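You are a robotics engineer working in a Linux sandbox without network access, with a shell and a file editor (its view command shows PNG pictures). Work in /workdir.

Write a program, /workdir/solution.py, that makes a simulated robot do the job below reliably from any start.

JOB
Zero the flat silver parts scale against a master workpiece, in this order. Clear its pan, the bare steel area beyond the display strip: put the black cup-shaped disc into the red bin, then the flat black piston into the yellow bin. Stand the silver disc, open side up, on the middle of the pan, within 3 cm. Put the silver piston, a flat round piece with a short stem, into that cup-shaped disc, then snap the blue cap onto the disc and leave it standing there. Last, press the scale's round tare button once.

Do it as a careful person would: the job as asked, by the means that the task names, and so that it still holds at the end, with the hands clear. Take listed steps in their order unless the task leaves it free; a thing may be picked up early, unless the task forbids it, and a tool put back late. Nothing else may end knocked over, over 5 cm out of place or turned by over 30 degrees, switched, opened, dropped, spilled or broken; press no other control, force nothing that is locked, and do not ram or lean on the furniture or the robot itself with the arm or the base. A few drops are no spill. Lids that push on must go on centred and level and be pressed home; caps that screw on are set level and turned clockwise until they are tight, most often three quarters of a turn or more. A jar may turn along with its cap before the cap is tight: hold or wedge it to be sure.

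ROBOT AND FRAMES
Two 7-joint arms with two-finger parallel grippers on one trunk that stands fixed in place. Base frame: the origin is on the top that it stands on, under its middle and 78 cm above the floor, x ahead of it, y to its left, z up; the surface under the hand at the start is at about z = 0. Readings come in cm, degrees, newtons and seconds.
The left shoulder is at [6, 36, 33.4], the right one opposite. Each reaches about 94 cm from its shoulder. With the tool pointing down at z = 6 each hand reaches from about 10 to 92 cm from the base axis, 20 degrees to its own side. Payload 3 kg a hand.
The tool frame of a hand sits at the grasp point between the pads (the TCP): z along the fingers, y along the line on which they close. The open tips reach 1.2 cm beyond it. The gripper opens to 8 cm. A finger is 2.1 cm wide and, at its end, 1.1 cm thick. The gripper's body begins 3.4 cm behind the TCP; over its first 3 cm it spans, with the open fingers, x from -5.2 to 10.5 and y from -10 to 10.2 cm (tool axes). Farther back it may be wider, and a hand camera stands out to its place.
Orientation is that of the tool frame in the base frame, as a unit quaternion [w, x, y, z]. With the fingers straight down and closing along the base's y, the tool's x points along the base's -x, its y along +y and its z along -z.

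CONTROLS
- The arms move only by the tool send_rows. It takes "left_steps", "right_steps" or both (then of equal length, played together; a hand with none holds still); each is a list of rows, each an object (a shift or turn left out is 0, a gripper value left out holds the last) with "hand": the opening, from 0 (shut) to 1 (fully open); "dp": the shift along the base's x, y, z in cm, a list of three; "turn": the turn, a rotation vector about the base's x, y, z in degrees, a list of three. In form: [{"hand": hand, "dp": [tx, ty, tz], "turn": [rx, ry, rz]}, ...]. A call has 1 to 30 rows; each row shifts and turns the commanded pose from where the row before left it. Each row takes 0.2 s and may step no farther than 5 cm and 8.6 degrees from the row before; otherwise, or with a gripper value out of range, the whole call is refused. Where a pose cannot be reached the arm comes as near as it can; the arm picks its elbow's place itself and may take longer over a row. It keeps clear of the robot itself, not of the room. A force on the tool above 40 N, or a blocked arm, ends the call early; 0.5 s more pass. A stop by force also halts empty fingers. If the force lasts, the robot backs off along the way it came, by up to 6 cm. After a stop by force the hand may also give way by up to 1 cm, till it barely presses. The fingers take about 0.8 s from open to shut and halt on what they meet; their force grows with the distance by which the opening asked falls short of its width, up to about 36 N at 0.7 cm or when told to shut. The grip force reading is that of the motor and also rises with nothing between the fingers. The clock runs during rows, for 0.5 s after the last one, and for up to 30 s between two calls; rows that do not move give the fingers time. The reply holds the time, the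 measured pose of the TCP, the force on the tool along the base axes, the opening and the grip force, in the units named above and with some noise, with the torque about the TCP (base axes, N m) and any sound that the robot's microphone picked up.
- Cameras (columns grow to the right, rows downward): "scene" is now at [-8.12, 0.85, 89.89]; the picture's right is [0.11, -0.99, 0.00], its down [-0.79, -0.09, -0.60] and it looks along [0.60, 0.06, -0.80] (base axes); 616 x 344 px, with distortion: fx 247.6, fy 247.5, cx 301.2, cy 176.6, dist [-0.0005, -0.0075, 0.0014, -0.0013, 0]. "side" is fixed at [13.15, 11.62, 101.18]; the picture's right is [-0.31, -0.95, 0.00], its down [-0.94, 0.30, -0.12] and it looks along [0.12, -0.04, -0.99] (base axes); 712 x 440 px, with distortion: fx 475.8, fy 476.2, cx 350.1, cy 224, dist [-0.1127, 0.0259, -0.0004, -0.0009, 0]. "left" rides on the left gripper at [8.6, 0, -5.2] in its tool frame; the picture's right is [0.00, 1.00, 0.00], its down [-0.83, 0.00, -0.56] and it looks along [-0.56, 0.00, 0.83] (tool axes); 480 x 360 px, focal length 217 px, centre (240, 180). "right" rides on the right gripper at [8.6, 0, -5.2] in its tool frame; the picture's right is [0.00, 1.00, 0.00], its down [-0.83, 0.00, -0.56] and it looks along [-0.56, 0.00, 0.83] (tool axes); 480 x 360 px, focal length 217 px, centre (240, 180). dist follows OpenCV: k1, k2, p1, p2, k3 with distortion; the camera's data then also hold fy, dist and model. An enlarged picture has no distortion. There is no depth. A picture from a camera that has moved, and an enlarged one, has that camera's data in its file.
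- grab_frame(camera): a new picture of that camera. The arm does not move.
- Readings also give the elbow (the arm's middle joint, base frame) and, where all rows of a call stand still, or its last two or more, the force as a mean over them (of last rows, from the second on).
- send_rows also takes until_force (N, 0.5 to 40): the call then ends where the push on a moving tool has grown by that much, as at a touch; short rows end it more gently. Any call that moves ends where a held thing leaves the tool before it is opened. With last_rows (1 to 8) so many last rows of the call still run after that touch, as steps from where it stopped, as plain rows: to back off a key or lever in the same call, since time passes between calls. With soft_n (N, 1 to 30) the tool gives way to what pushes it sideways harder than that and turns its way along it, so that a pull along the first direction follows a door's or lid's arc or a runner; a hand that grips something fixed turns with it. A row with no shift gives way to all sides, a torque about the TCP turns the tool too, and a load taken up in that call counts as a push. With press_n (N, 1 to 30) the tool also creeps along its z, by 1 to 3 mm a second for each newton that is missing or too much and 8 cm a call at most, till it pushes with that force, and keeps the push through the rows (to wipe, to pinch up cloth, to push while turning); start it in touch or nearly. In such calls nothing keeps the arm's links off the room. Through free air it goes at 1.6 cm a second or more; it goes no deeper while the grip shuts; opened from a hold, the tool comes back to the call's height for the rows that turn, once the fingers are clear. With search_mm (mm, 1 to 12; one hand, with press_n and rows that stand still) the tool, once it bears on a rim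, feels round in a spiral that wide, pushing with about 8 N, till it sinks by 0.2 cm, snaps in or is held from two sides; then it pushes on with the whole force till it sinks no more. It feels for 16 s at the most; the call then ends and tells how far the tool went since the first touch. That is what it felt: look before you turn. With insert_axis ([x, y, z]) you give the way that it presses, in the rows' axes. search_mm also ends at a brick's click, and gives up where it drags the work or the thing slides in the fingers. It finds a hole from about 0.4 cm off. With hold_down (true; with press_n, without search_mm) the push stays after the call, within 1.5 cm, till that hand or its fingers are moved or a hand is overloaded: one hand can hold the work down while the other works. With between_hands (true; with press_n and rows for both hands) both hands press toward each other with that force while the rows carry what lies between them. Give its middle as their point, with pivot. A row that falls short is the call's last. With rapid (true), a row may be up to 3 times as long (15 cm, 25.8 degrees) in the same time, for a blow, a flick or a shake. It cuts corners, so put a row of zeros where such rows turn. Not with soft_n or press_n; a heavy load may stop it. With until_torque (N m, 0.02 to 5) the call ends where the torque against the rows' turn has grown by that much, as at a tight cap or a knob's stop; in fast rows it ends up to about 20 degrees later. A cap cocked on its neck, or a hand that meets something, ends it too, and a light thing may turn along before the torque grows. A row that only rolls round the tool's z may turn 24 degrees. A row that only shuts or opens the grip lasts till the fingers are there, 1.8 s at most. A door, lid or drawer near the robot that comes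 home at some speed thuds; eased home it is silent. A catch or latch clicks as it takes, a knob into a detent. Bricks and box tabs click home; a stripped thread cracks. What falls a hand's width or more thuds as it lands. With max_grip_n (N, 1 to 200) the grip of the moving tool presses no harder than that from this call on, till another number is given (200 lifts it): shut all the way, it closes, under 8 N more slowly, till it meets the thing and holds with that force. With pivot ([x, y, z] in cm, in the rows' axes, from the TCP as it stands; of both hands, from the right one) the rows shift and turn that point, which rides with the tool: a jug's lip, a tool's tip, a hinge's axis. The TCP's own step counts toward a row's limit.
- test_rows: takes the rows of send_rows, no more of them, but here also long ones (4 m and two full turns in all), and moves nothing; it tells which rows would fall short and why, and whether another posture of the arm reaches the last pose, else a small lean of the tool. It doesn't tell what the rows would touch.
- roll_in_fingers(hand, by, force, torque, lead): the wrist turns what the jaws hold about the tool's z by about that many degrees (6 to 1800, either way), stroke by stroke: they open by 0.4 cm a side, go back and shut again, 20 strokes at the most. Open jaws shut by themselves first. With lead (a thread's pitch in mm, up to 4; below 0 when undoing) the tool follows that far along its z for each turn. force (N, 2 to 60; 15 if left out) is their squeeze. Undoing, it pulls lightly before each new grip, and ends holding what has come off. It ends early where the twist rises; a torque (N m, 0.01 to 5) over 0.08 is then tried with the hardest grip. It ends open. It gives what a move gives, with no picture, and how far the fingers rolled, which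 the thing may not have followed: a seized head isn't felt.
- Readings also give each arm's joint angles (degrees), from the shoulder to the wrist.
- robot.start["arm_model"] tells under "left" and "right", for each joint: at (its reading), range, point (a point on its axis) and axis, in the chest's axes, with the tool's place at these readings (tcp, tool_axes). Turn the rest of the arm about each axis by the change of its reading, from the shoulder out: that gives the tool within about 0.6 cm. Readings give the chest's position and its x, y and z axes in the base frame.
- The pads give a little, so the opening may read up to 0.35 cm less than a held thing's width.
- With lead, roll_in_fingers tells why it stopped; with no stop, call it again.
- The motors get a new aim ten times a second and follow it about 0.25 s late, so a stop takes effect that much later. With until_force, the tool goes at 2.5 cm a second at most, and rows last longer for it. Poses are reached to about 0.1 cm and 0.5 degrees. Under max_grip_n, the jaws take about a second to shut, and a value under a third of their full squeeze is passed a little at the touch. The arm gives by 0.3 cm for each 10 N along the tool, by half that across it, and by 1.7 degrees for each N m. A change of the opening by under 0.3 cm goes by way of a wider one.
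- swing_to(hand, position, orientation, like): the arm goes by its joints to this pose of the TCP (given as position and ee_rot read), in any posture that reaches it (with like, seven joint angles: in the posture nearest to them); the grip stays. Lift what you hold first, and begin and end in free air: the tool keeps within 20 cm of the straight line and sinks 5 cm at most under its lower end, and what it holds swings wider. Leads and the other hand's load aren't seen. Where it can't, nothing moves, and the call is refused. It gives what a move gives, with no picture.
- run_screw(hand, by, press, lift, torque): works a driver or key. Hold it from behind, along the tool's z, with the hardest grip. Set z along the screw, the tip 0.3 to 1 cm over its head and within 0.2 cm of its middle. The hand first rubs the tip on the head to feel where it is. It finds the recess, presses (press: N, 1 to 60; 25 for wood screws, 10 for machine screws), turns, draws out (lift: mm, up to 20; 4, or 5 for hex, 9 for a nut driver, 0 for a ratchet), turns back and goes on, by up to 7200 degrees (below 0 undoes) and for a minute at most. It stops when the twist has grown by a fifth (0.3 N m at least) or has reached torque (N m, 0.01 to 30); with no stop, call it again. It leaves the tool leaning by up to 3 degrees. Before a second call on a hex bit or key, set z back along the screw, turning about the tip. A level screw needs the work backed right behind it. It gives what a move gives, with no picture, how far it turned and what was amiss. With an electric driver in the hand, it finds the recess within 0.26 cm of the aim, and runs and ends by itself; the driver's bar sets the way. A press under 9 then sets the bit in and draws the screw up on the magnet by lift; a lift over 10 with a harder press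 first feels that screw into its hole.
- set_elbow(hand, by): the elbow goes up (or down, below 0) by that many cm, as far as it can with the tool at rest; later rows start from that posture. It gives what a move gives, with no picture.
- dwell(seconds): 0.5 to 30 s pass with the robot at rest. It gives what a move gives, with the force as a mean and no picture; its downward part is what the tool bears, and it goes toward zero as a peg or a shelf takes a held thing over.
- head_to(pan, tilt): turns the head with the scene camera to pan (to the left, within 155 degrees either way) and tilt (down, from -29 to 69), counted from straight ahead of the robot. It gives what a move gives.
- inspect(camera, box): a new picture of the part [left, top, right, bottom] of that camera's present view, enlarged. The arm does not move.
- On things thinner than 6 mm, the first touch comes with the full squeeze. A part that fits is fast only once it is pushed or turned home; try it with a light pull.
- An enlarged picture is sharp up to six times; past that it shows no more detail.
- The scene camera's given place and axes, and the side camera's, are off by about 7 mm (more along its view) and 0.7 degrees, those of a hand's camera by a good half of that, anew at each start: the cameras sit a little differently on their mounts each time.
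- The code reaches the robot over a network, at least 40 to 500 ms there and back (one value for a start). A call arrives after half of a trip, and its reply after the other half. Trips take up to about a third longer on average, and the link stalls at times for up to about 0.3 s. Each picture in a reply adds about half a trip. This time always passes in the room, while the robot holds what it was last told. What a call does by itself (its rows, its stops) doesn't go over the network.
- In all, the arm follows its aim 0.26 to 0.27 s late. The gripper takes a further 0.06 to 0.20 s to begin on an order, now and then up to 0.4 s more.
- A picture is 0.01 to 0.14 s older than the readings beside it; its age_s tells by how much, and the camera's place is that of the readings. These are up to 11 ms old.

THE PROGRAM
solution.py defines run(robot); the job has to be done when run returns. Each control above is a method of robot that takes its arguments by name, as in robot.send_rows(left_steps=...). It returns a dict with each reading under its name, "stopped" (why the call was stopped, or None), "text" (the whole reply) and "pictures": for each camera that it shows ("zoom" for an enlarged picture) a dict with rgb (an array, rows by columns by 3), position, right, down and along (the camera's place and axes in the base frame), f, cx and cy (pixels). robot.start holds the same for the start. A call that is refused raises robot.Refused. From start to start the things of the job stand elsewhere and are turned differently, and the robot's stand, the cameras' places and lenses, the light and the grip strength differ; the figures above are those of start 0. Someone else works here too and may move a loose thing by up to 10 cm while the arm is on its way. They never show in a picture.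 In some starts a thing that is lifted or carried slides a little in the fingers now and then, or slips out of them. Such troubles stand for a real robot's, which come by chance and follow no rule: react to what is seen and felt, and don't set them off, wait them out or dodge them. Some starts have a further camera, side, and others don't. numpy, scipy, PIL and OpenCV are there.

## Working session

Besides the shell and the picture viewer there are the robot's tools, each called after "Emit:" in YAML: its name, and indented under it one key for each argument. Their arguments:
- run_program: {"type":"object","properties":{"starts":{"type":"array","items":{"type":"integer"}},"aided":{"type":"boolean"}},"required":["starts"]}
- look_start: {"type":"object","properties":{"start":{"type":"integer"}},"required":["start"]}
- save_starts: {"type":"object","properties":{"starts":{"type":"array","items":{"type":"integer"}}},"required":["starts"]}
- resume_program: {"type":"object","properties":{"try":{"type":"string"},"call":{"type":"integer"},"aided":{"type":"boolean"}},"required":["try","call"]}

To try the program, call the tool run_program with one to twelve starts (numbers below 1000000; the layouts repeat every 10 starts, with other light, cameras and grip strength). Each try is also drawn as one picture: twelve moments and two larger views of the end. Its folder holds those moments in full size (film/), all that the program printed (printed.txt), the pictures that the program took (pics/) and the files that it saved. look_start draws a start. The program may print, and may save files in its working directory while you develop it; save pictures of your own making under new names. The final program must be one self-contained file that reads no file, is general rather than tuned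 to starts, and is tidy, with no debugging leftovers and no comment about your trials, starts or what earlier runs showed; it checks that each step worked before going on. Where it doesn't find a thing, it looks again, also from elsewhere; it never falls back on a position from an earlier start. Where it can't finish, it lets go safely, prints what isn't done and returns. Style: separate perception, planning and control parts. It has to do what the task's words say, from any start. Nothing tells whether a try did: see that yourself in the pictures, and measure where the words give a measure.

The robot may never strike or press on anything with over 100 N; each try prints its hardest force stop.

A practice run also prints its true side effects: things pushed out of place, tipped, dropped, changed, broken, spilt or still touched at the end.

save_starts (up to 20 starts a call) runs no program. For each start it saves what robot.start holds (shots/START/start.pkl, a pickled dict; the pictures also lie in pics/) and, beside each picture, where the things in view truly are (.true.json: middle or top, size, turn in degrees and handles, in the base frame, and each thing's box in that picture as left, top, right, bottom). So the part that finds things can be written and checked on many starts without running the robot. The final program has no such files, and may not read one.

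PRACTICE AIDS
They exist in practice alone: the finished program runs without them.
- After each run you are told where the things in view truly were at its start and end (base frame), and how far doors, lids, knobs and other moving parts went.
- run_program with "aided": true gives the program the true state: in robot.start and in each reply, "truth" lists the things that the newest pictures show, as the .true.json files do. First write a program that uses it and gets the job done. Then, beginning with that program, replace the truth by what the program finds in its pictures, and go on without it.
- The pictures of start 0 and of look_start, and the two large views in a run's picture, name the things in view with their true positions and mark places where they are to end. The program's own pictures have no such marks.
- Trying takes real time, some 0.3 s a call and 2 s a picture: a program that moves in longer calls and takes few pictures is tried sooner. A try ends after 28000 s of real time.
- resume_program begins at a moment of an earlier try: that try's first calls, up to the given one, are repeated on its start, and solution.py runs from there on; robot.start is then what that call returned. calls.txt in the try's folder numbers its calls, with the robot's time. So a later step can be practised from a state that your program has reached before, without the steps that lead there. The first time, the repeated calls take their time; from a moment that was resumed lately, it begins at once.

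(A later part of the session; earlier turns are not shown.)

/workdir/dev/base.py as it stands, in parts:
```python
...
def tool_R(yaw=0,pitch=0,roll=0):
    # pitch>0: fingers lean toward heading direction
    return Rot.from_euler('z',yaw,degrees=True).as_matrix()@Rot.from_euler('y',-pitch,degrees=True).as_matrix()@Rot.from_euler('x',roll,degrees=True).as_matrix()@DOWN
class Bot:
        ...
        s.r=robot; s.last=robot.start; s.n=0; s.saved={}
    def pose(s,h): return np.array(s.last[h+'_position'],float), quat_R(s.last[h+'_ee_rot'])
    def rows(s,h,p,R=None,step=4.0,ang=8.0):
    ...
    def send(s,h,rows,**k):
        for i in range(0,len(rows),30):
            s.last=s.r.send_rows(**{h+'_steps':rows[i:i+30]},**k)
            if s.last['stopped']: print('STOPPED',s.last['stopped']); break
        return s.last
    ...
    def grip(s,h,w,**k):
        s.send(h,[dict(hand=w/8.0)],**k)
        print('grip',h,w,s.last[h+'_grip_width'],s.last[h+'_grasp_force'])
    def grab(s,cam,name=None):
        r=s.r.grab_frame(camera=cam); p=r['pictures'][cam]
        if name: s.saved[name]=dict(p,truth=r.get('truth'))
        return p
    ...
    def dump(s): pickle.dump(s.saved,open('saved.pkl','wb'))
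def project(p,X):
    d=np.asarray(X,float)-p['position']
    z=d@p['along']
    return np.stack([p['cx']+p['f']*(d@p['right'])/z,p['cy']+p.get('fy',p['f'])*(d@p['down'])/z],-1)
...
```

Emit:
run_program:
  starts: [0]
  aided: true

```text
start 0: the program ran to its end; ended at 174 s after 133 calls; force stops 0; side effects: cap tipped; cap is still touched; picture: runs/005_start0/film.png
truly, at the start (base frame, cm): disc middle [30.8, 6.7, 2.9], turned -151.0 degrees; rejects bin middle [39.5, 31.0, 2.5], turned -84.0 degrees; piston middle [36.3, 13.3, 2.6], turned -117.0 degrees; pistons bin middle [49.5, -13.6, 2.5], turned 88.0 degrees; disc middle [25.3, 22.3, 1.3], turned 169.0 degrees; parts scale pan top [33.3, 10.2, 1.8], turned -90.0 degrees; piston middle [48.0, 10.4, 0.8], turned -123.0 degrees; parts scale tare button middle [25.3, 5.0, 1.9], slid to -0.0 (shut 0.0, open 0.2); pallet plate middle [59.5, 9.8, 13.0], turned 0.0 degrees; disc middle [56.4, 16.1, 16.1], turned 0.0 degrees; emergency stop middle [49.0, 44.9, 8.1], slid to 0.0 (shut 0.0, open 0.8); conveyor start button middle [43.2, 48.8, 6.0], slid to -0.0 (shut 0.0, open 0.4); conveyor stop button middle [43.2, 44.9, 6.0], slid to -0.0 (shut 0.0, open 0.4); belt speed dial middle [44.1, 53.5, 6.4], turned to 0.0 degrees (shut -45.0, open 45.0); main switch middle [49.6, 60.3, 6.4], turned to 90.0 degrees (shut 0.0, open 90.0); pallet gate middle [47.1, 70.0, 13.5], slid to 0.0 (shut 0.0, open 2.4)
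truly, at the end (base frame, cm): disc middle [30.8, 6.7, 2.9], turned -151.0 degrees; rejects bin middle [39.5, 31.0, 2.5], turned -84.0 degrees; piston middle [36.3, 13.3, 2.6], turned -117.0 degrees; pistons bin middle [49.5, -13.6, 2.5], turned 88.0 degrees; disc middle [25.3, 22.3, 1.3], turned 169.0 degrees; parts scale pan top [33.3, 10.2, 1.8], turned -90.0 degrees; piston middle [48.0, 10.4, 0.8], turned -123.0 degrees; parts scale tare button middle [25.3, 5.0, 1.9], slid to -0.0 (shut 0.0, open 0.2); cap middle [20.0, 12.3, 55.7], turned 72.0 degrees; emergency stop middle [49.0, 44.9, 8.1], slid to 0.0 (shut 0.0, open 0.8); conveyor start button middle [43.2, 48.8, 6.0], slid to -0.0 (shut 0.0, open 0.4); conveyor stop button middle [43.2, 44.9, 6.0], slid to -0.0 (shut 0.0, open 0.4); belt speed dial middle [44.1, 53.5, 6.4], turned to 0.0 degrees (shut -45.0, open 45.0); main switch middle [49.6, 60.3, 6.4], turned to 90.0 degrees (shut 0.0, open 90.0); pallet gate middle [47.1, 70.0, 13.5], slid to 0.0 (shut 0.0, open 2.4); destination switch middle [44.3, 60.3, 6.4], turned to -45.0 degrees (shut -45.0, open 45.0)
truly, parts that move: parts scale tare button slides from 0 (shut) to 2 (open) mm: -0 at the start, -0 to -0 on the way, -0 at the end; emergency stop slides from 0 (shut) to 8 (open) mm: 0 at the start, 0 to 0 on the way, 0 at the end; conveyor start button slides from 0 (shut) to 4 (open) mm: -0 at the start, -0 to -0 on the way, -0 at the end; conveyor stop button slides from 0 (shut) to 4 (open) mm: -0 at the start, -0 to -0 on the way, -0 at the end; belt speed dial turns from -45 (shut) to 45 (open) degrees: 0 at the start, 0 to 0 on the way, 0 at the end; main switch turns from 0 (shut) to 90 (open) degrees: 90 at the start, 90 to 90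 on the way, 90 at the end; pallet gate slides from 0 (shut) to 24 (open) mm: 0 at the start, 0 to 0 on the way, 0 at the end; destination switch turns from -45 (shut) to 45 (open) degrees: -45 at the start, -45 to -45 on the way, -45 at the end
t [30.8  6.7 12.5] -> [30.85  6.56 12.66] ang err 0.26 [0.1, -0.3, -0.4] 7.98
go right [30.8 12.7 12.5] -> [30.87 12.62 12.53] ang err 0.26 [1.5, 0.7, -0.2] 7.98
go right [30.8  5.7  8.5] -> [30.79  5.87  8.53] ang err 0.3 [0.0, -0.3, 0.2] 7.98
go right [30.79  5.87 12.  ] -> [30.72  5.81 11.95] ang err None [-1.2, -0.7, 0.8] 7.98
go right [36.3 13.3 11.3] -> [36.24 13.19 11.35] ang err 0.28 [0.8, 0.6, 0.2] 7.98
go right [42.3 13.3 11.3] -> [42.37 13.34 11.37] ang err 0.28 [-0.5, 0.4, 0.0] 7.98
go right [35.3 13.3  7.3] -> [35.16 13.37  7.32] ang err 0.43 [0.0, 0.2, -0.3] 7.98
go right [35.16 13.37 12.  ] -> [35.11 13.36 11.96] ang err None [1.2, -0.2, -0.3] 7.98
go right [36.3 13.3 11.3] -> [36.42 13.26 11.2 ] ang err 0.2 [-0.2, -0.5, 0.0] 7.98
go right [36.3 19.3 11.3] -> [36.15 19.3  11.27] ang err 0.34 [-0.3, 0.3, -0.4] 7.98
go right [36.3 12.3  7.3] -> [36.3  12.38  7.42] ang err 0.36 [-0.2, -0.2, -0.5] 7.98
go right [36.3  12.38 12.  ] -> [36.41 12.31 11.95] ang err None [-0.4, 0.1, -0.2] 7.98
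go right [25.3  5.  11.1] -> [25.42  5.01 11.05] ang err 0.26 [0.0, -0.2, 0.0] 7.98
go right [29.54  9.24 11.1 ] -> [29.5   9.15 10.96] ang err 0.26 [-1.0, 0.6, 0.4] 7.98
go right [24.59  4.29  7.1 ] -> [24.58  4.36  7.18] ang err 0.35 [-0.2, 0.6, -0.1] 7.98
go right [24.58  4.36 12.  ] -> [24.5   4.47 12.07] ang err None [-0.2, 0.2, 0.1] 7.98
go right [25.3  5.  11.1] -> [25.32  4.94 11.07] ang err 0.28 [0.3, -0.1, -0.4] 7.98
go right [22.3 10.2 11.1] -> [22.41 10.23 11.05] ang err 0.49 [0.0, -0.9, 0.0] 7.98
go right [25.8   4.13  7.1 ] -> [25.77  4.03  7.2 ] ang err 0.28 [-0.3, 0.4, 0.0] 7.98
go right [25.77  4.03 12.  ] -> [25.77  4.05 11.87] ang err None [0.4, 1.2, 0.1] 7.98
go right [33.88  1.12 11.93] -> [33.82  1.23 11.93] ang err 0.16 [-0.3, 0.8, -0.5] 7.98
go right [42.  -1.8 12. ] -> [42.02 -1.88 12.05] ang err 0.17 [0.5, 0.2, -0.2] 7.98
go right [42.  -1.8  3. ] -> [41.77 -1.73  3.17] ang err 0.26 [-0.1, -0.7, -0.4] 7.98
go right [42.   -1.8   1.35] -> [42.14 -1.82  1.33] ang err 0.23 [-0.2, -0.1, -0.3] 7.98
grip right 0 3.88 13.4
go right [42.  -1.8  5. ] -> [41.97 -1.83  4.88] ang err 0.26 [-0.3, 0.7, 0.0] 3.88
go right [35  0 30] -> [3.507e+01 2.000e-02 3.000e+01] ang err 0.34 [-0.4, -0.1, -0.2] 3.83
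go right [20.  11.6 55. ] -> [19.96 11.53 54.79] ang err 0.3 [-0.5, 0.1, 0.6] 3.83
go right [20.  11.6 55. ] -> [19.93 11.73 55.18] ang err 0.28 [-0.4, 0.5, -0.3] 3.83
go right [20.  11.6 55. ] -> [19.98 11.64 54.97] ang err 0.26 [0.0, 1.0, 0.6] 3.83
```

```bash
cd /workdir; cut -c1-330 runs/005_start0/printed.txt | grep  '^cmd\|^grip\|STOP' | head -60; python3 - <<'E'
import pickle,cv2,numpy as np
S=pickle.load(open('runs/005_start0/saved.pkl','rb'))
print(list(S))
ims=[cv2.resize(S[k]['rgb'],(712,440) if 'side' in k else (587,440)) for k in ['capside','heldcap','capside2','heldcap2']]
cv2.imwrite('dev/m.png',np.vstack([np.hstack(ims[:2]),np.hstack(ims[2:])])[:,:,::-1])
E
```

```text
cmd [0. 0. 0.] err [ 0.   -0.01  0.  ] [0.0, 0.0, 1.0, 0.0] 5.9
cmd [0.02 0.   0.  ] err [-0.02  0.    0.11] [0.0, 0.0, 1.0, 0.0] 7.2
cmd [0.04 0.   0.  ] err [0.06 0.   0.19] [0.0, 0.0, 1.0, 0.0] 8.6
cmd [0.09 0.   0.  ] err [0.01 0.   0.19] [0.0, 0.0, 1.0, 0.0] 9.8
cmd [0.04 0.   0.  ] err [0.06 0.   0.19] [0.0, 0.0, 1.0, 0.0] 11.1
cmd [-0.01  0.    0.  ] err [ 0.02 -0.03  0.18] [0.0, 0.0, 1.0, 0.0] 12.4
cmd [-0.01  0.05  0.  ] err [ 0.02 -0.08  0.17] [0.0, 0.0, 1.0, 0.0] 13.7
cmd [-0.01  0.1   0.  ] err [ 0.03 -0.1   0.28] [0.0, 0.0, 1.0, 0.0] 14.9
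cmd [-0.01  0.    0.  ] err [0.03 0.   0.28] [0.0, 0.0, 1.0, 0.0] 16.2
cmd [-0.01  0.   -1.  ] err [-0.03 -0.16  0.32] [0.0, 0.0, 1.0, 0.0] 17.5
cmd [-0.01  0.   -2.  ] err [-0.05 -0.01  0.34] [0.0, 0.0, 1.0, 0.0] 18.8
cmd [-0.01  0.   -2.2 ] err [-0.02 -0.11  0.31] [0.0, 0.0, 1.0, 0.0] 20.0
cmd [-0.01  0.   -2.4 ] err [-0.02 -0.09  0.31] [0.0, 0.0, 1.0, 0.0] 21.3
cmd [-0.01  0.   -2.4 ] err [-0.01 -0.09  0.31] [0.0, 0.0, 1.0, 0.0] 22.6
cmd [ 2.99  0.   -2.4 ] err [-0.1  -0.06  0.2 ] [0.0, 0.0, 1.0, 0.0] 23.9
cmd [ 2.99  0.   -2.4 ] err [-0.11 -0.06  0.21] [0.0, 0.0, 1.0, 0.0] 25.2
cmd [-0.01  0.   -2.4 ] err [ 0.01 -0.13  0.24] [0.0, 0.0, 1.0, 0.0] 26.5
cmd [-0.01  0.   -2.4 ] err [ 0.02 -0.13  0.24] [0.0, 0.0, 1.0, 0.0] 27.7
cmd [-0.01  3.   -2.4 ] err [-0.02 -0.08  0.23] [0.0, 0.0, 1.0, 0.0] 29.0
cmd [-0.01  0.   -2.4 ] err [ 0.05 -0.04  0.22] [0.0, 0.0, 1.0, 0.0] 30.3
cmd [-0.01  0.   -0.  ] err [ 0.07 -0.02  0.31] [0.0, 0.0, 1.0, 0.0] 31.5
cmd [-0.01  0.   -0.  ] err [ 0.06 -0.03  0.29] [0.0, 0.0, 1.0, 0.0] 32.8
grip right 0 3.88 13.4
['cap_0', 'cap_1', 'cap_2', 'cap_3', 'cap_4', 'cap_5', 'cap_6', 'cap_7', 'cap_8', 'cup_9', 'cup_10', 'cup_11', 'cup_12', 'cup_13', 'cup_14', 'cup_15', 'cup_16', 'cup_17', 'pis_18', 'pis_19', 'pis_20', 'bd_21', 'bd_22', 'bd_23', 'bd_24', 'bd_25', 'bd_26', 'bp_27', 'bp_28', 'bp_29', 'bp_30', 'bp_31', 'bp_32', 'tare_33', 'tare_34', 'tare_35', 'tare_36', 'tare_37', 'tare_38', 'heldcap', 'heldcap2', 'capside', 'capside2']
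```

View /workdir/dev/m.png

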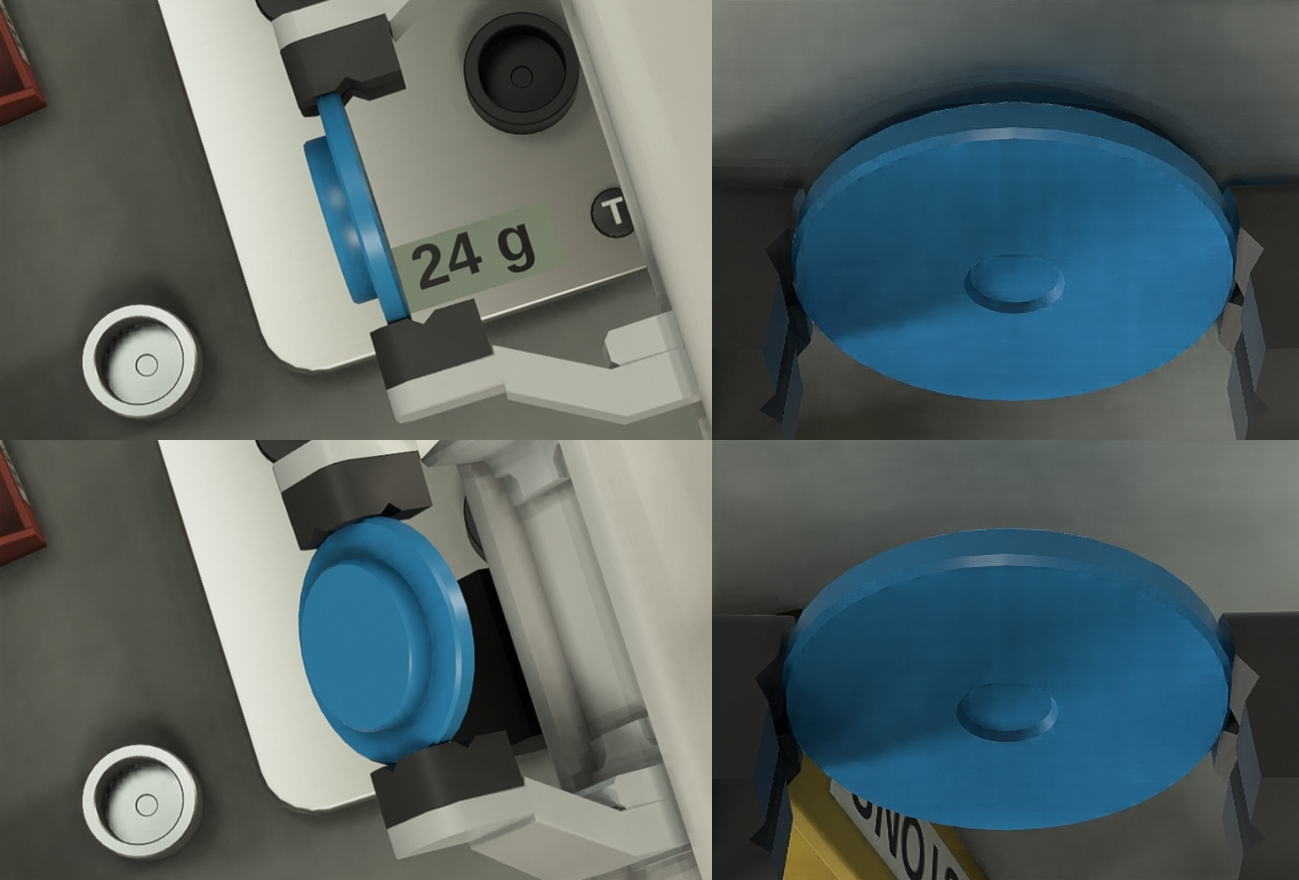

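```bash
cd /workdir; python3 - <<'E'
import pickle,cv2,numpy as np
S=pickle.load(open('runs/005_start0/saved.pkl','rb'))
ks=['cup_9','cup_10','cup_11','cup_14','pis_18','pis_20','bd_22','bd_23','bp_28','bp_29','tare_34','tare_35']
ims=[S[k]['rgb'][:360,:480] for k in ks]
ims=[cv2.copyMakeBorder(i,0,360-i.shape[0],0,480-i.shape[1],0) for i in ims]
cv2.imwrite('dev/m.png',np.vstack([np.hstack(ims[i:i+4]) for i in (0,4,8)])[:,:,::-1])
for k in ks: print(k,S[k]['f'],S[k]['rgb'].shape)
E
```

```text
cup_9 1302.0 (360, 480, 3)
cup_10 853.7 (360, 480, 3)
cup_11 1254.9 (360, 480, 3)
cup_14 1270.2 (360, 480, 3)
pis_18 1302.0 (360, 480, 3)
pis_20 1302.0 (360, 480, 3)
bd_22 831.0 (360, 480, 3)
bd_23 1260.0 (360, 480, 3)
bp_28 1100.3 (360, 480, 3)
bp_29 1302.0 (360, 480, 3)
tare_34 1100.3 (360, 480, 3)
tare_35 1302.0 (360, 480, 3)
```

View /workdir/dev/m.png

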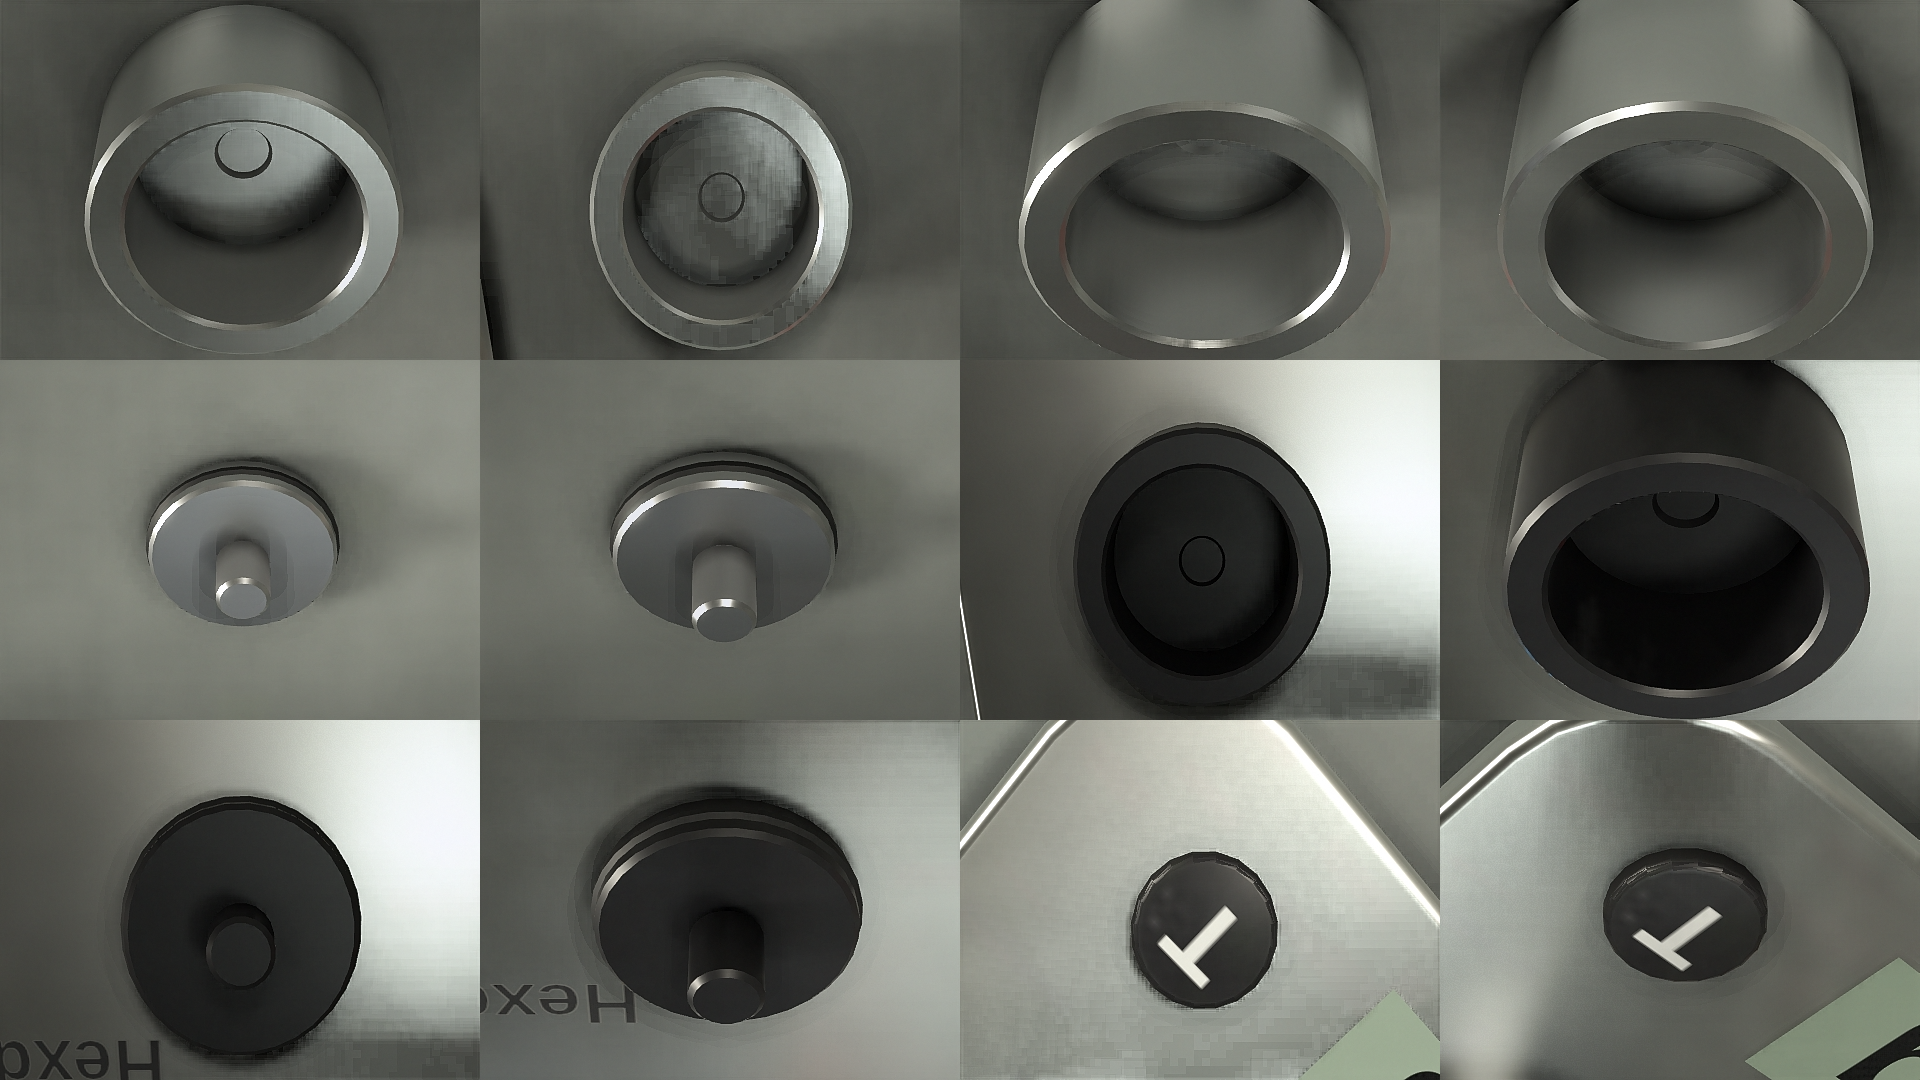

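```bash
cd /workdir; cat > dev/geo.py <<'E'
import sys; sys.path.insert(0,'dev')
from base import *
from scipy.ndimage import map_coordinates
from scipy.optimize import minimize, least_squares
S=pickle.load(open('runs/005_start0/saved.pkl','rb'))
def cam(p,c):
    A=np.c_[p['right'],p['down'],p['along']]; U,_,V=np.linalg.svd(A); A=U@V
    B=A@Rot.from_rotvec(c[3:6]).as_matrix()
    return dict(p,position=p['position']+A@c[:3],right=B[:,0],down=B[:,1],along=B[:,2],f=p['f']*(1+c[6]) if len(c)>6 else p['f'],cx=p['cx']-.5,cy=p['cy']-.5)
def grads(p,s):
    g=cv2.GaussianBlur(np.sqrt(p['rgb'].astype(np.float32)+4),(0,0),s)
    return cv2.Sobel(g,cv2.CV_32F,1,0)/8*s,cv2.Sobel(g,cv2.CV_32F,0,1)/8*s
a=np.linspace(0,2*np.pi,120,endpoint=False); U=np.c_[np.cos(a),np.sin(a),0*a]
def ev(C,G,X,r,z):
    u=project(C,X+r*U+[0,0,z]); t=np.roll(u,-1,0)-np.roll(u,1,0); t/=np.linalg.norm(t,axis=1)[:,None]
    m=u.astype(np.float32)[None]
    gx=cv2.remap(G[0],m[...,0],m[...,1],cv2.INTER_LINEAR)[0]; gy=cv2.remap(G[1],m[...,0],m[...,1],cv2.INTER_LINEAR)[0]
    g=np.linalg.norm(gx*t[:,1:2]-gy*t[:,0:1],axis=1)
    return g/(g+.2)
models=dict(cap=((42,-1.8,0),[(1.94,.8),(.45,.8)]),cup=((25.3,22.3,0),[(1.94,2.5),(1.56,2.5),(2.0,2.44),(1.5,2.44)]),bd=((30.8,6.7,1.8),[(1.94,2.1),(1.56,2.1),(2.0,2.04),(1.5,2.04)]),
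  pis=((48,10.4,0),[(1.34,.5),(.33,1.6),(.4,1.53),(1.41,.43)]),bp=((36.3,13.3,1.8),[(1.34,.5),(.33,1.6),(.4,1.53),(1.41,.43)]),tare=((25.3,5,1.8),[(.95,.25)]))
c=np.zeros(7); pos={k:np.array(v[0],float) for k,v in models.items()}
keys=[k for k in S if k.split('_')[0] in models and k.split('_')[0]!='tare']
for it in range(3):
    obs=[]
    for k in keys:
        n=k.split('_')[0]; C=cam(S[k],c); X=pos[n].copy(); circ=models[n][1]
        if it==0:
            G=grads(S[k],2.5); best=max(((sum(ev(C,G,X+[dx,dy,0],*q).mean() for q in circ),dx,dy) for dx in np.arange(-.7,.71,.05) for dy in np.arange(-.7,.71,.05))); X+= [best[1],best[2],0]
        for s in (2,1):
            G=grads(S[k],s)
            r=minimize(lambda d:-sum(ev(C,G,X+d,*q).mean() for q in circ),np.zeros(3),method='Nelder-Mead',options=dict(initial_simplex=np.r_[np.zeros((1,3)),np.eye(3)*.02],xatol=1e-3,fatol=1e-5)); X=X+r.x
        z=circ[0][1]
        obs.append((k,n,project(C,X+[0,0,z]),z,X))
    names=['cap','cup','bd','pis','bp']
    def res(v):
        o=[]
        for k,n,u,z,X in obs:
            C=cam(S[k],v[:7]); i=names.index(n); P=np.r_[v[7+2*i:9+2*i],pos[n][2]+z]
            o+=list((project(C,P)-u)/C['f']*np.linalg.norm(P-C['position']))
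        return np.r_[o,v[6]*(100 if len(sys.argv)<2 else 0)]
    r=least_squares(res,np.r_[c,np.concatenate([pos[n][:2] for n in names])],loss='soft_l1',f_scale=.01)
    c=r.x[:7]
    for i,n in enumerate(names): pos[n][:2]=r.x[7+2*i:9+2*i]
    print(it,c[:3].round(3),np.degrees(c[3:6]).round(3),c[6],{n:pos[n].round(3) for n in names},np.abs(r.fun).mean())
for (k,n,u,z,X),e in zip(obs,r.fun[:-1].reshape(-1,2)): print(k,e.round(3),(X-pos[n]).round(3))
out=[]
for n in ['cap','cup','pis','bp','tare']:
    rs=np.arange(0.2,2.2,.01); zs=np.arange(-.1,2.7,.01); M=np.zeros((len(zs),len(rs)))
    for k in S:
        if k.split('_')[0]!=n: continue
        C=cam(S[k],c); G=grads(S[k],.8)
        for j,z in enumerate(zs):
            u=project(C,pos[n]+rs[:,None,None]*U+[0,0,z]); t=np.roll(u,-1,1)-np.roll(u,1,1); t/=np.linalg.norm(t,axis=2)[...,None]; m=u.astype(np.float32)
            gx=cv2.remap(G[0],m[...,0],m[...,1],cv2.INTER_LINEAR); gy=cv2.remap(G[1],m[...,0],m[...,1],cv2.INTER_LINEAR)
            g=np.linalg.norm(gx*t[...,1:2]-gy*t[...,0:1],axis=2); M[j]+=(g/(g+.2)).mean(1)
    from scipy.ndimage import maximum_filter
    pk=np.argwhere((M==maximum_filter(M,5))&(M>M.max()*.55)); print(n,[(round(rs[i],2),round(zs[j],2),round(M[j,i]/M.max(),2)) for j,i in sorted(pk.tolist(),key=lambda p:-M[p[0],p[1]])[:12]].__repr__().replace('np.float64',''))
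    out.append(cv2.resize(((M-M.min())/(M.max()-M.min())*255).astype(np.uint8)[::-1],None,fx=1.8,fy=1.8))
cv2.imwrite('dev/m.png',np.hstack(out))
pickle.dump((c,pos),open('dev/cal5.pkl','wb'))
E
time python3 dev/geo.py
```

```text
0 [-0.026 -0.123 -0.148] [ 0.101 -0.077  0.306] -7.151875625325017e-07 {'cap': array([42.098, -1.804,  0.   ]), 'cup': array([25.386, 22.306,  0.   ]), 'bd': array([30.897,  6.702,  1.8  ]), 'pis': array([48.071, 10.395,  0.   ]), 'bp': array([36.391, 13.299,  1.8  ])} 0.010698033700222676
1 [-0.02  -0.108 -0.143] [ 0.155 -0.095  0.309] -6.146673663125745e-07 {'cap': array([42.097, -1.804,  0.   ]), 'cup': array([25.384, 22.306,  0.   ]), 'bd': array([30.895,  6.703,  1.8  ]), 'pis': array([48.068, 10.394,  0.   ]), 'bp': array([36.389, 13.299,  1.8  ])} 0.010783461579919659
2 [-0.025 -0.066 -0.131] [ 0.319 -0.086  0.311] -7.484839496435789e-07 {'cap': array([42.096, -1.804,  0.   ]), 'cup': array([25.385, 22.307,  0.   ]), 'bd': array([30.897,  6.702,  1.8  ]), 'pis': array([48.047, 10.389,  0.   ]), 'bp': array([36.4  , 13.295,  1.8  ])} 0.01109894970380424
cap_0 [-0.01  -0.012] [-0.005  0.011  0.04 ]
cap_1 [-0.002 -0.026] [0.016 0.005 0.02 ]
cap_2 [-0.007  0.008] [-0.005  0.012 -0.024]
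cap_3 [-0.016  0.006] [-0.015  0.012 -0.014]
cap_4 [ 0.005 -0.011] [-0.023  0.023 -0.021]
cap_5 [0.001 0.006] [ 0.057 -0.049  0.348]
cap_6 [ 0.01  -0.004] [-0.023  0.027 -0.031]
cap_7 [ 0.021 -0.001] [-0.014 -0.013  0.02 ]
cap_8 [ 0.01  -0.013] [ 0.007 -0.012  0.006]
cup_9 [0.024 0.002] [ 0.014 -0.022 -0.02 ]
cup_10 [ 0.005 -0.014] [ 0.015 -0.002 -0.031]
cup_11 [0.003 0.003] [ 0.019  0.    -0.023]
cup_12 [-0.004  0.013] [ 0.001  0.019 -0.047]
cup_13 [ 0.001 -0.004] [-0.004 -0.009  0.046]
cup_14 [-0.007 -0.014] [-0.004  0.017  0.004]
cup_15 [ 0.003 -0.007] [-0.045  0.039 -0.075]
cup_16 [-0.002 -0.002] [-0.005 -0.001 -0.026]
cup_17 [0.009 0.001] [-0.027  0.031 -0.043]
pis_18 [0.014 0.001] [-0.248 -0.014  0.321]
pis_19 [-0.037 -0.012] [-0.094  0.039  0.174]
pis_20 [0.001 0.011] [-0.055  0.001  0.048]
bd_21 [-0.014 -0.009] [ 0.037  0.017 -0.033]
bd_22 [-0.004  0.02 ] [-0.012  0.006 -0.045]
bd_23 [ 0.013 -0.019] [ 0.037 -0.01  -0.011]
bd_24 [0.002 0.016] [-0.     0.024 -0.058]
bd_25 [ 0.003 -0.014] [0.    0.006 0.018]
bd_26 [-0.008  0.017] [-0.011  0.021 -0.045]
bp_27 [-0.037 -0.043] [-0.044  0.037  0.161]
bp_28 [-0.007  0.007] [-0.072  0.009  0.336]
bp_29 [-0.008  0.047] [-0.128  0.011  0.067]
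bp_30 [0.01  0.026] [ 0.008 -0.093  0.107]
bp_31 [0.006 0.007] [-0.004 -0.123  0.577]
bp_32 [-0.01   0.035] [-0.011 -0.14   0.1  ]
cap [((1.99), (0.75), (1.0)), ((1.94), (0.82), (0.9)), ((0.45), (0.81), (0.81)), ((0.4), (0.73), (0.76))]
cup [((1.5), (2.44), (1.0)), ((1.55), (2.51), (0.96)), ((1.93), (2.51), (0.91)), ((0.4), (0.48), (0.89)), ((1.99), (2.43), (0.88)), ((0.35), (0.38), (0.87))]
pis [((0.39), (1.54), (1.0)), ((1.42), (0.59), (0.98)), ((0.34), (1.6), (0.98)), ((1.37), (0.65), (0.95)), ((1.46), (0.53), (0.92)), ((1.53), (0.46), (0.85)), ((1.48), (0.33), (0.84)), ((1.43), (0.46), (0.83)), ((1.47), (0.39), (0.83)), ((1.44), (0.27), (0.82)), ((1.49), (0.12), (0.74)), ((1.45), (0.05), (0.71))]
bp [((1.47), (0.45), (1.0)), ((1.37), (0.59), (1.0)), ((1.49), (0.36), (0.99)), ((1.43), (0.53), (0.98)), ((0.4), (1.49), (0.97)), ((0.34), (1.55), (0.96)), ((1.49), (0.18), (0.8)), ((1.51), (-0.08), (0.64)), ((0.4), (0.6), (0.64)), ((1.55), (0.31), (0.64)), ((1.46), (-0.06), (0.63)), ((1.56), (0.27), (0.63))]
tare [((0.91), (0.23), (1.0)), ((0.88), (0.17), (0.97)), ((0.2), (0.28), (0.61))]
real	1m34.693s
user	1m33.699s
sys	0m0.976s
```

```bash
cd /workdir; cat >> dev/base.py <<'E'
def _fine(s,h,P,tol=.03,n=6):
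    for i in range(n):
        e=np.array(P)-s.pose(h)[0]
        if np.linalg.norm(e[:2])<tol and abs(e[2])<.1: break
        s.send(h,[dict(dp=e.tolist()),{}])
        print('   fine',(s.pose(h)[0]-P).round(2))
Bot.fine=_fine
def _note(s,h='right'):
    print('NOTE',s.last[h+'_position'],s.last[h+'_wrist_force'],s.last.get(h+'_mean force'),s.last[h+'_moment'],s.last[h+'_grip_width'],s.last['clock'],[l for l in s.last['text'].split('\n') if not l.startswith(('left','right_','right joints','chest','head','clock'))])
Bot.note=_note
E
cat dev/base.py > solution.py; cat >> solution.py <<'E'
def pick(b,h,X,z,R,w,f=20):
    b.grip(h,w); b.go(h,[X[0],X[1],10],R); b.go(h,[X[0],X[1],z+1],R); b.go(h,[X[0],X[1],z+.1],R,step=.5); b.fine(h,[X[0],X[1],z]); b.grip(h,0,max_grip_n=f); b.note(); t=b.pose(h)[0]
    b.go(h,[X[0],X[1],10],R); return t-[X[0],X[1],0]
def run(robot):
    b=Bot(robot); h='right'; R=tool_R(0)
    b.go(h,[36,0,25],R)
    pick(b,h,(30.897,6.702),3.3,R,6)
    b.go(h,[39.5,31,10],tool_R(6)); b.go(h,[39.5,31,3]); b.touch(h,2); b.grip(h,5); b.go(h,[39.5,31,10]); b.truth()
    pick(b,h,(36.39,13.3),3.75,R,3)
    b.go(h,[47,-13.6,10],R); b.go(h,[48,-13.6,3.3]); b.touch(h,2); b.grip(h,2); b.go(h,[48,-13.6,10]); b.truth()
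    o=pick(b,h,(25.385,22.306),2.0,R,6)
    b.go(h,[33.3,10.2,10],R); b.go(h,[33.3,10.2,4.3],R); b.touch(h,1,f=2); C=b.pose(h)[0]-o; print('cup',C); b.grip(h,6); b.go(h,[33.3,10.2,10]); b.truth()
    o=pick(b,h,(48.07,10.394),1.97,R,3); print(o)
    b.look(h,b.pose(h)[0]-o+[0,0,.4],2,'heldpis')
    T=C+o+[0,0,2.5]
    b.go(h,T+[0,0,3],R); b.go(h,T+[0,0,.4],R,step=1); b.fine(h,T+[0,0,.2]); b.look(h,C+[0,0,2.5],2.4,'above')
    b.touch(h,1.0,f=3); b.look(h,C+[0,0,2.5],2.4,'in'); print(b.pose(h)[0]-T)
    b.send(h,[dict(dp=[0,0,.1])]); b.grip(h,2); b.note(); b.go(h,T+[0,0,5]); b.look(h,C+[0,0,2.5],2.4,'rel'); b.truth()
    R=tool_R(-20)
    o=pick(b,h,(42.097,-1.804),1.55,R,5.5); print(o)
    T=C+o+[0,0,2.5]
    b.go(h,T+[0,0,3],R); b.go(h,T+[0,0,.4],R,step=1); b.fine(h,T+[0,0,.2]); b.look(h,C+[0,0,2.5],2.4,'cabove')
    b.touch(h,1.0,f=3); b.look(h,C+[0,0,2.5],2.4,'cin'); print(b.pose(h)[0]-T)
    b.grip(h,5.5); b.note(); b.go(h,T+[0,0,3]); b.look(h,C+[0,0,2.5],2.4,'crel'); b.truth()
    b.grip(h,0); b.go(h,C+[0,0,3.3+1.2+.3]); b.touch(h,1,f=3)
    for i in range(10):
        b.send(h,[dict(dp=[0,0,-.1]),{},{}]); b.note()
    b.go(h,T+[0,0,3]); b.grip(h,6); b.look(h,C+[0,0,2.5],2.4,'cpressed'); b.truth(); b.grip(h,0)
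    R=tool_R(30)
    b.go(h,[25.4,5,8],R); b.go(h,[25.4,5,3.8],R); b.touch(h,1,f=1.5)
    for i in range(5):
        b.send(h,[dict(dp=[0,0,-.1]),{},{}]); b.note()
    b.go(h,[25.4,5,12],R); b.grab(h,'end')
    b.dump()
E
```

```text
(no output)
```

Emit:
run_program:
  starts: [0]
  aided: true

```text
start 0: the program ran to its end; ended at 181 s after 134 calls; force stops 0; side effects: none; picture: runs/006_start0/film.png
truly, at the start (base frame, cm): disc middle [30.8, 6.7, 2.9], turned -151.0 degrees; rejects bin middle [39.5, 31.0, 2.5], turned -84.0 degrees; piston middle [36.3, 13.3, 2.6], turned -117.0 degrees; pistons bin middle [49.5, -13.6, 2.5], turned 88.0 degrees; disc middle [25.3, 22.3, 1.3], turned 169.0 degrees; parts scale pan top [33.3, 10.2, 1.8], turned -90.0 degrees; piston middle [48.0, 10.4, 0.8], turned -123.0 degrees; parts scale tare button middle [25.3, 5.0, 1.9], slid to -0.0 (shut 0.0, open 0.2); pallet plate middle [59.5, 9.8, 13.0], turned 0.0 degrees; disc middle [56.4, 16.1, 16.1], turned 0.0 degrees; emergency stop middle [49.0, 44.9, 8.1], slid to 0.0 (shut 0.0, open 0.8); conveyor start button middle [43.2, 48.8, 6.0], slid to -0.0 (shut 0.0, open 0.4); conveyor stop button middle [43.2, 44.9, 6.0], slid to -0.0 (shut 0.0, open 0.4); belt speed dial middle [44.1, 53.5, 6.4], turned to 0.0 degrees (shut -45.0, open 45.0); main switch middle [49.6, 60.3, 6.4], turned to 90.0 degrees (shut 0.0, open 90.0); pallet gate middle [47.1, 70.0, 13.5], slid to 0.0 (shut 0.0, open 2.4)
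truly, at the end (base frame, cm): disc middle [39.4, 30.8, 1.4], turned -157.0 degrees; rejects bin middle [39.5, 31.1, 2.5], turned -84.0 degrees; piston middle [48.1, -13.3, 1.1], turned -116.0 degrees; pistons bin middle [49.5, -13.6, 2.5], turned 88.0 degrees; disc middle [33.2, 10.2, 3.1], turned 169.0 degrees; parts scale pan top [33.3, 10.2, 1.8], turned -90.0 degrees; piston middle [33.2, 10.3, 3.1], turned -132.0 degrees; parts scale tare button middle [25.3, 5.0, 1.9], slid to -0.0 (shut 0.0, open 0.2); cap middle [33.2, 10.2, 4.3], turned 0.0 degrees; parts scale middle [31.5, 10.2, 0.9], turned -90.0 degrees; emergency stop middle [49.0, 44.9, 8.1], slid to 0.0 (shut 0.0, open 0.8); conveyor start button middle [43.2, 48.8, 6.0], slid to -0.0 (shut 0.0, open 0.4); conveyor stop button middle [43.2, 44.9, 6.0], slid to -0.0 (shut 0.0, open 0.4); belt speed dial middle [44.1, 53.5, 6.4], turned to 0.0 degrees (shut -45.0, open 45.0); main switch middle [49.6, 60.3, 6.4], turned to 90.0 degrees (shut 0.0, open 90.0); pallet gate middle [47.1, 70.0, 13.5], slid to 0.0 (shut 0.0, open 2.4)
truly, parts that move: parts scale tare button slides from 0 (shut) to 2 (open) mm: -0 at the start, -0 to -0 on the way, -0 at the end; emergency stop slides from 0 (shut) to 8 (open) mm: 0 at the start, 0 to 0 on the way, 0 at the end; conveyor start button slides from 0 (shut) to 4 (open) mm: -0 at the start, -0 to -0 on the way, -0 at the end; conveyor stop button slides from 0 (shut) to 4 (open) mm: -0 at the start, -0 to -0 on the way, -0 at the end; belt speed dial turns from -45 (shut) to 45 (open) degrees: 0 at the start, 0 to 0 on the way, 0 at the end; main switch turns from 0 (shut) to 90 (open) degrees: 90 at the start, 90 to 90 on the way, 90 at the end; pallet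 gate slides from 0 (shut) to 24 (open) mm: 0 at the start, 0 to 0 on the way, 0 at the end; destination switch turns from -45 (shut) to 45 (open) degrees: -45 at the start, -45 to -45 on the way, -45 at the end
"]
NOTE [33.23, 10.08, 5.88] [-0.9, -0.6, 1.8] [-0.29, -0.6, 2.68] [-0.02, 0.01, 0.02] 0.0 148.3 []
NOTE [33.24, 10.1, 5.87] [-0.8, -1.4, 4.9] [-0.79, -1.18, 4.75] [-0.02, 0.0, 0.02] 0.0 149.6 []
NOTE [33.26, 10.13, 5.86] [0.0, -1.0, 7.2] [-0.92, -1.4, 7.33] [-0.01, 0.02, 0.0] 0.0 150.8 []
NOTE [33.26, 10.14, 5.88] [0.0, -1.6, 7.5] [-0.64, -1.47, 7.17] [-0.01, 0.05, 0.0] 0.0 152.1 []
NOTE [33.27, 10.15, 5.89] [0.1, -2.2, 9.8] [0.39, -2.51, 10.22] [-0.05, 0.01, -0.01] 0.0 153.4 ['heard: snap']
NOTE [33.28, 10.19, 5.88] [-1.0, -3.9, 13.5] [-0.63, -3.95, 14.12] [-0.04, 0.04, -0.03] 0.0 154.7 []
NOTE [33.27, 10.24, 5.86] [-0.4, -2.8, 14.3] [-0.36, -2.49, 14.01] [-0.05, 0.01, 0.01] 0.0 155.9 []
NOTE [33.28, 10.26, 5.86] [-0.2, -2.9, 15.9] [-0.64, -2.34, 16.07] [0.0, 0.06, 0.0] 0.0 157.2 []
NOTE [33.28, 10.28, 5.86] [1.0, -1.8, 17.9] [0.47, -2.18, 18.13] [-0.07, 0.03, 0.04] 0.0 158.5 []
NOTE [33.27, 10.29, 5.85] [-0.2, -2.1, 19.4] [0.57, -0.77, 19.74] [0.0, 0.02, -0.03] 0.0 159.8 []
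go right [33.28 10.14  8.84] -> [33.21  9.96  7.93] ang err None [0.3, 0.4, 0.4] 0.0
grip right 6 5.97 0.1
TRUTH [('disc', [39.4, 30.8, 1.4], 0), ('piston', [48.1, -13.3, 1.1], 0), ('disc', [33.2, 10.2, 3.1], 0), ('piston', [33.2, 10.3, 3.1], 0), ('cap', [33.2, 10.2, 4.3], 0), ('disc', [56.4, 16.1, 16.1], 0)]
grip right 0 0.02 28.1
go right [25.4  5.   8. ] -> [25.48  5.08  7.98] ang err 0.26 [0.0, 0.3, -1.4] 0.02
go right [25.4  5.   3.8] -> [25.3   4.88  3.78] ang err 0.26 [0.0, -0.6, 0.2] 0.02
STOPPED stopped in row 8 (right hand): the force on the tool changed by as much as was asked; the commanded pose now lies on the row's line, as far along as the tool got
touch [25.36, 4.94, 3.23] [0.1, -0.8, 1.9] [0.0, -0.04, 0.03] 172.4 ['heard: click', "stopped in row 8 (right hand): the force on the tool changed by as much as was asked; the commanded pose now lies on the row's line, as far along as the tool got"]
NOTE [25.36, 4.93, 3.15] [-0.5, -0.1, 1.3] [0.06, -0.19, 1.89] [0.02, 0.03, 0.0] 0.02 173.7 ['heard: click']
NOTE [25.36, 4.93, 3.05] [-0.5, -0.7, 1.9] [-0.34, -0.63, 2.34] [0.05, 0.02, -0.01] 0.02 175.0 []
NOTE [25.36, 4.93, 3.05] [-1.4, -1.7, 6.2] [-1.04, -1.4, 5.56] [-0.05, 0.0, 0.0] 0.02 176.2 []
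NOTE [25.36, 4.93, 3.05] [-0.9, -1.8, 6.8] [-0.86, -1.37, 6.37] [-0.03, 0.0, 0.01] 0.02 177.5 []
NOTE [25.36, 4.93, 3.04] [-0.9, -3.7, 11.9] [-1.86, -3.29, 11.46] [-0.04, -0.03, -0.03] 0.02 178.8 []
go right [25.4  5.  12. ] -> [25.17  5.12 11.75] ang err 0.23 [-0.4, -0.8, 0.3] 0.02
```

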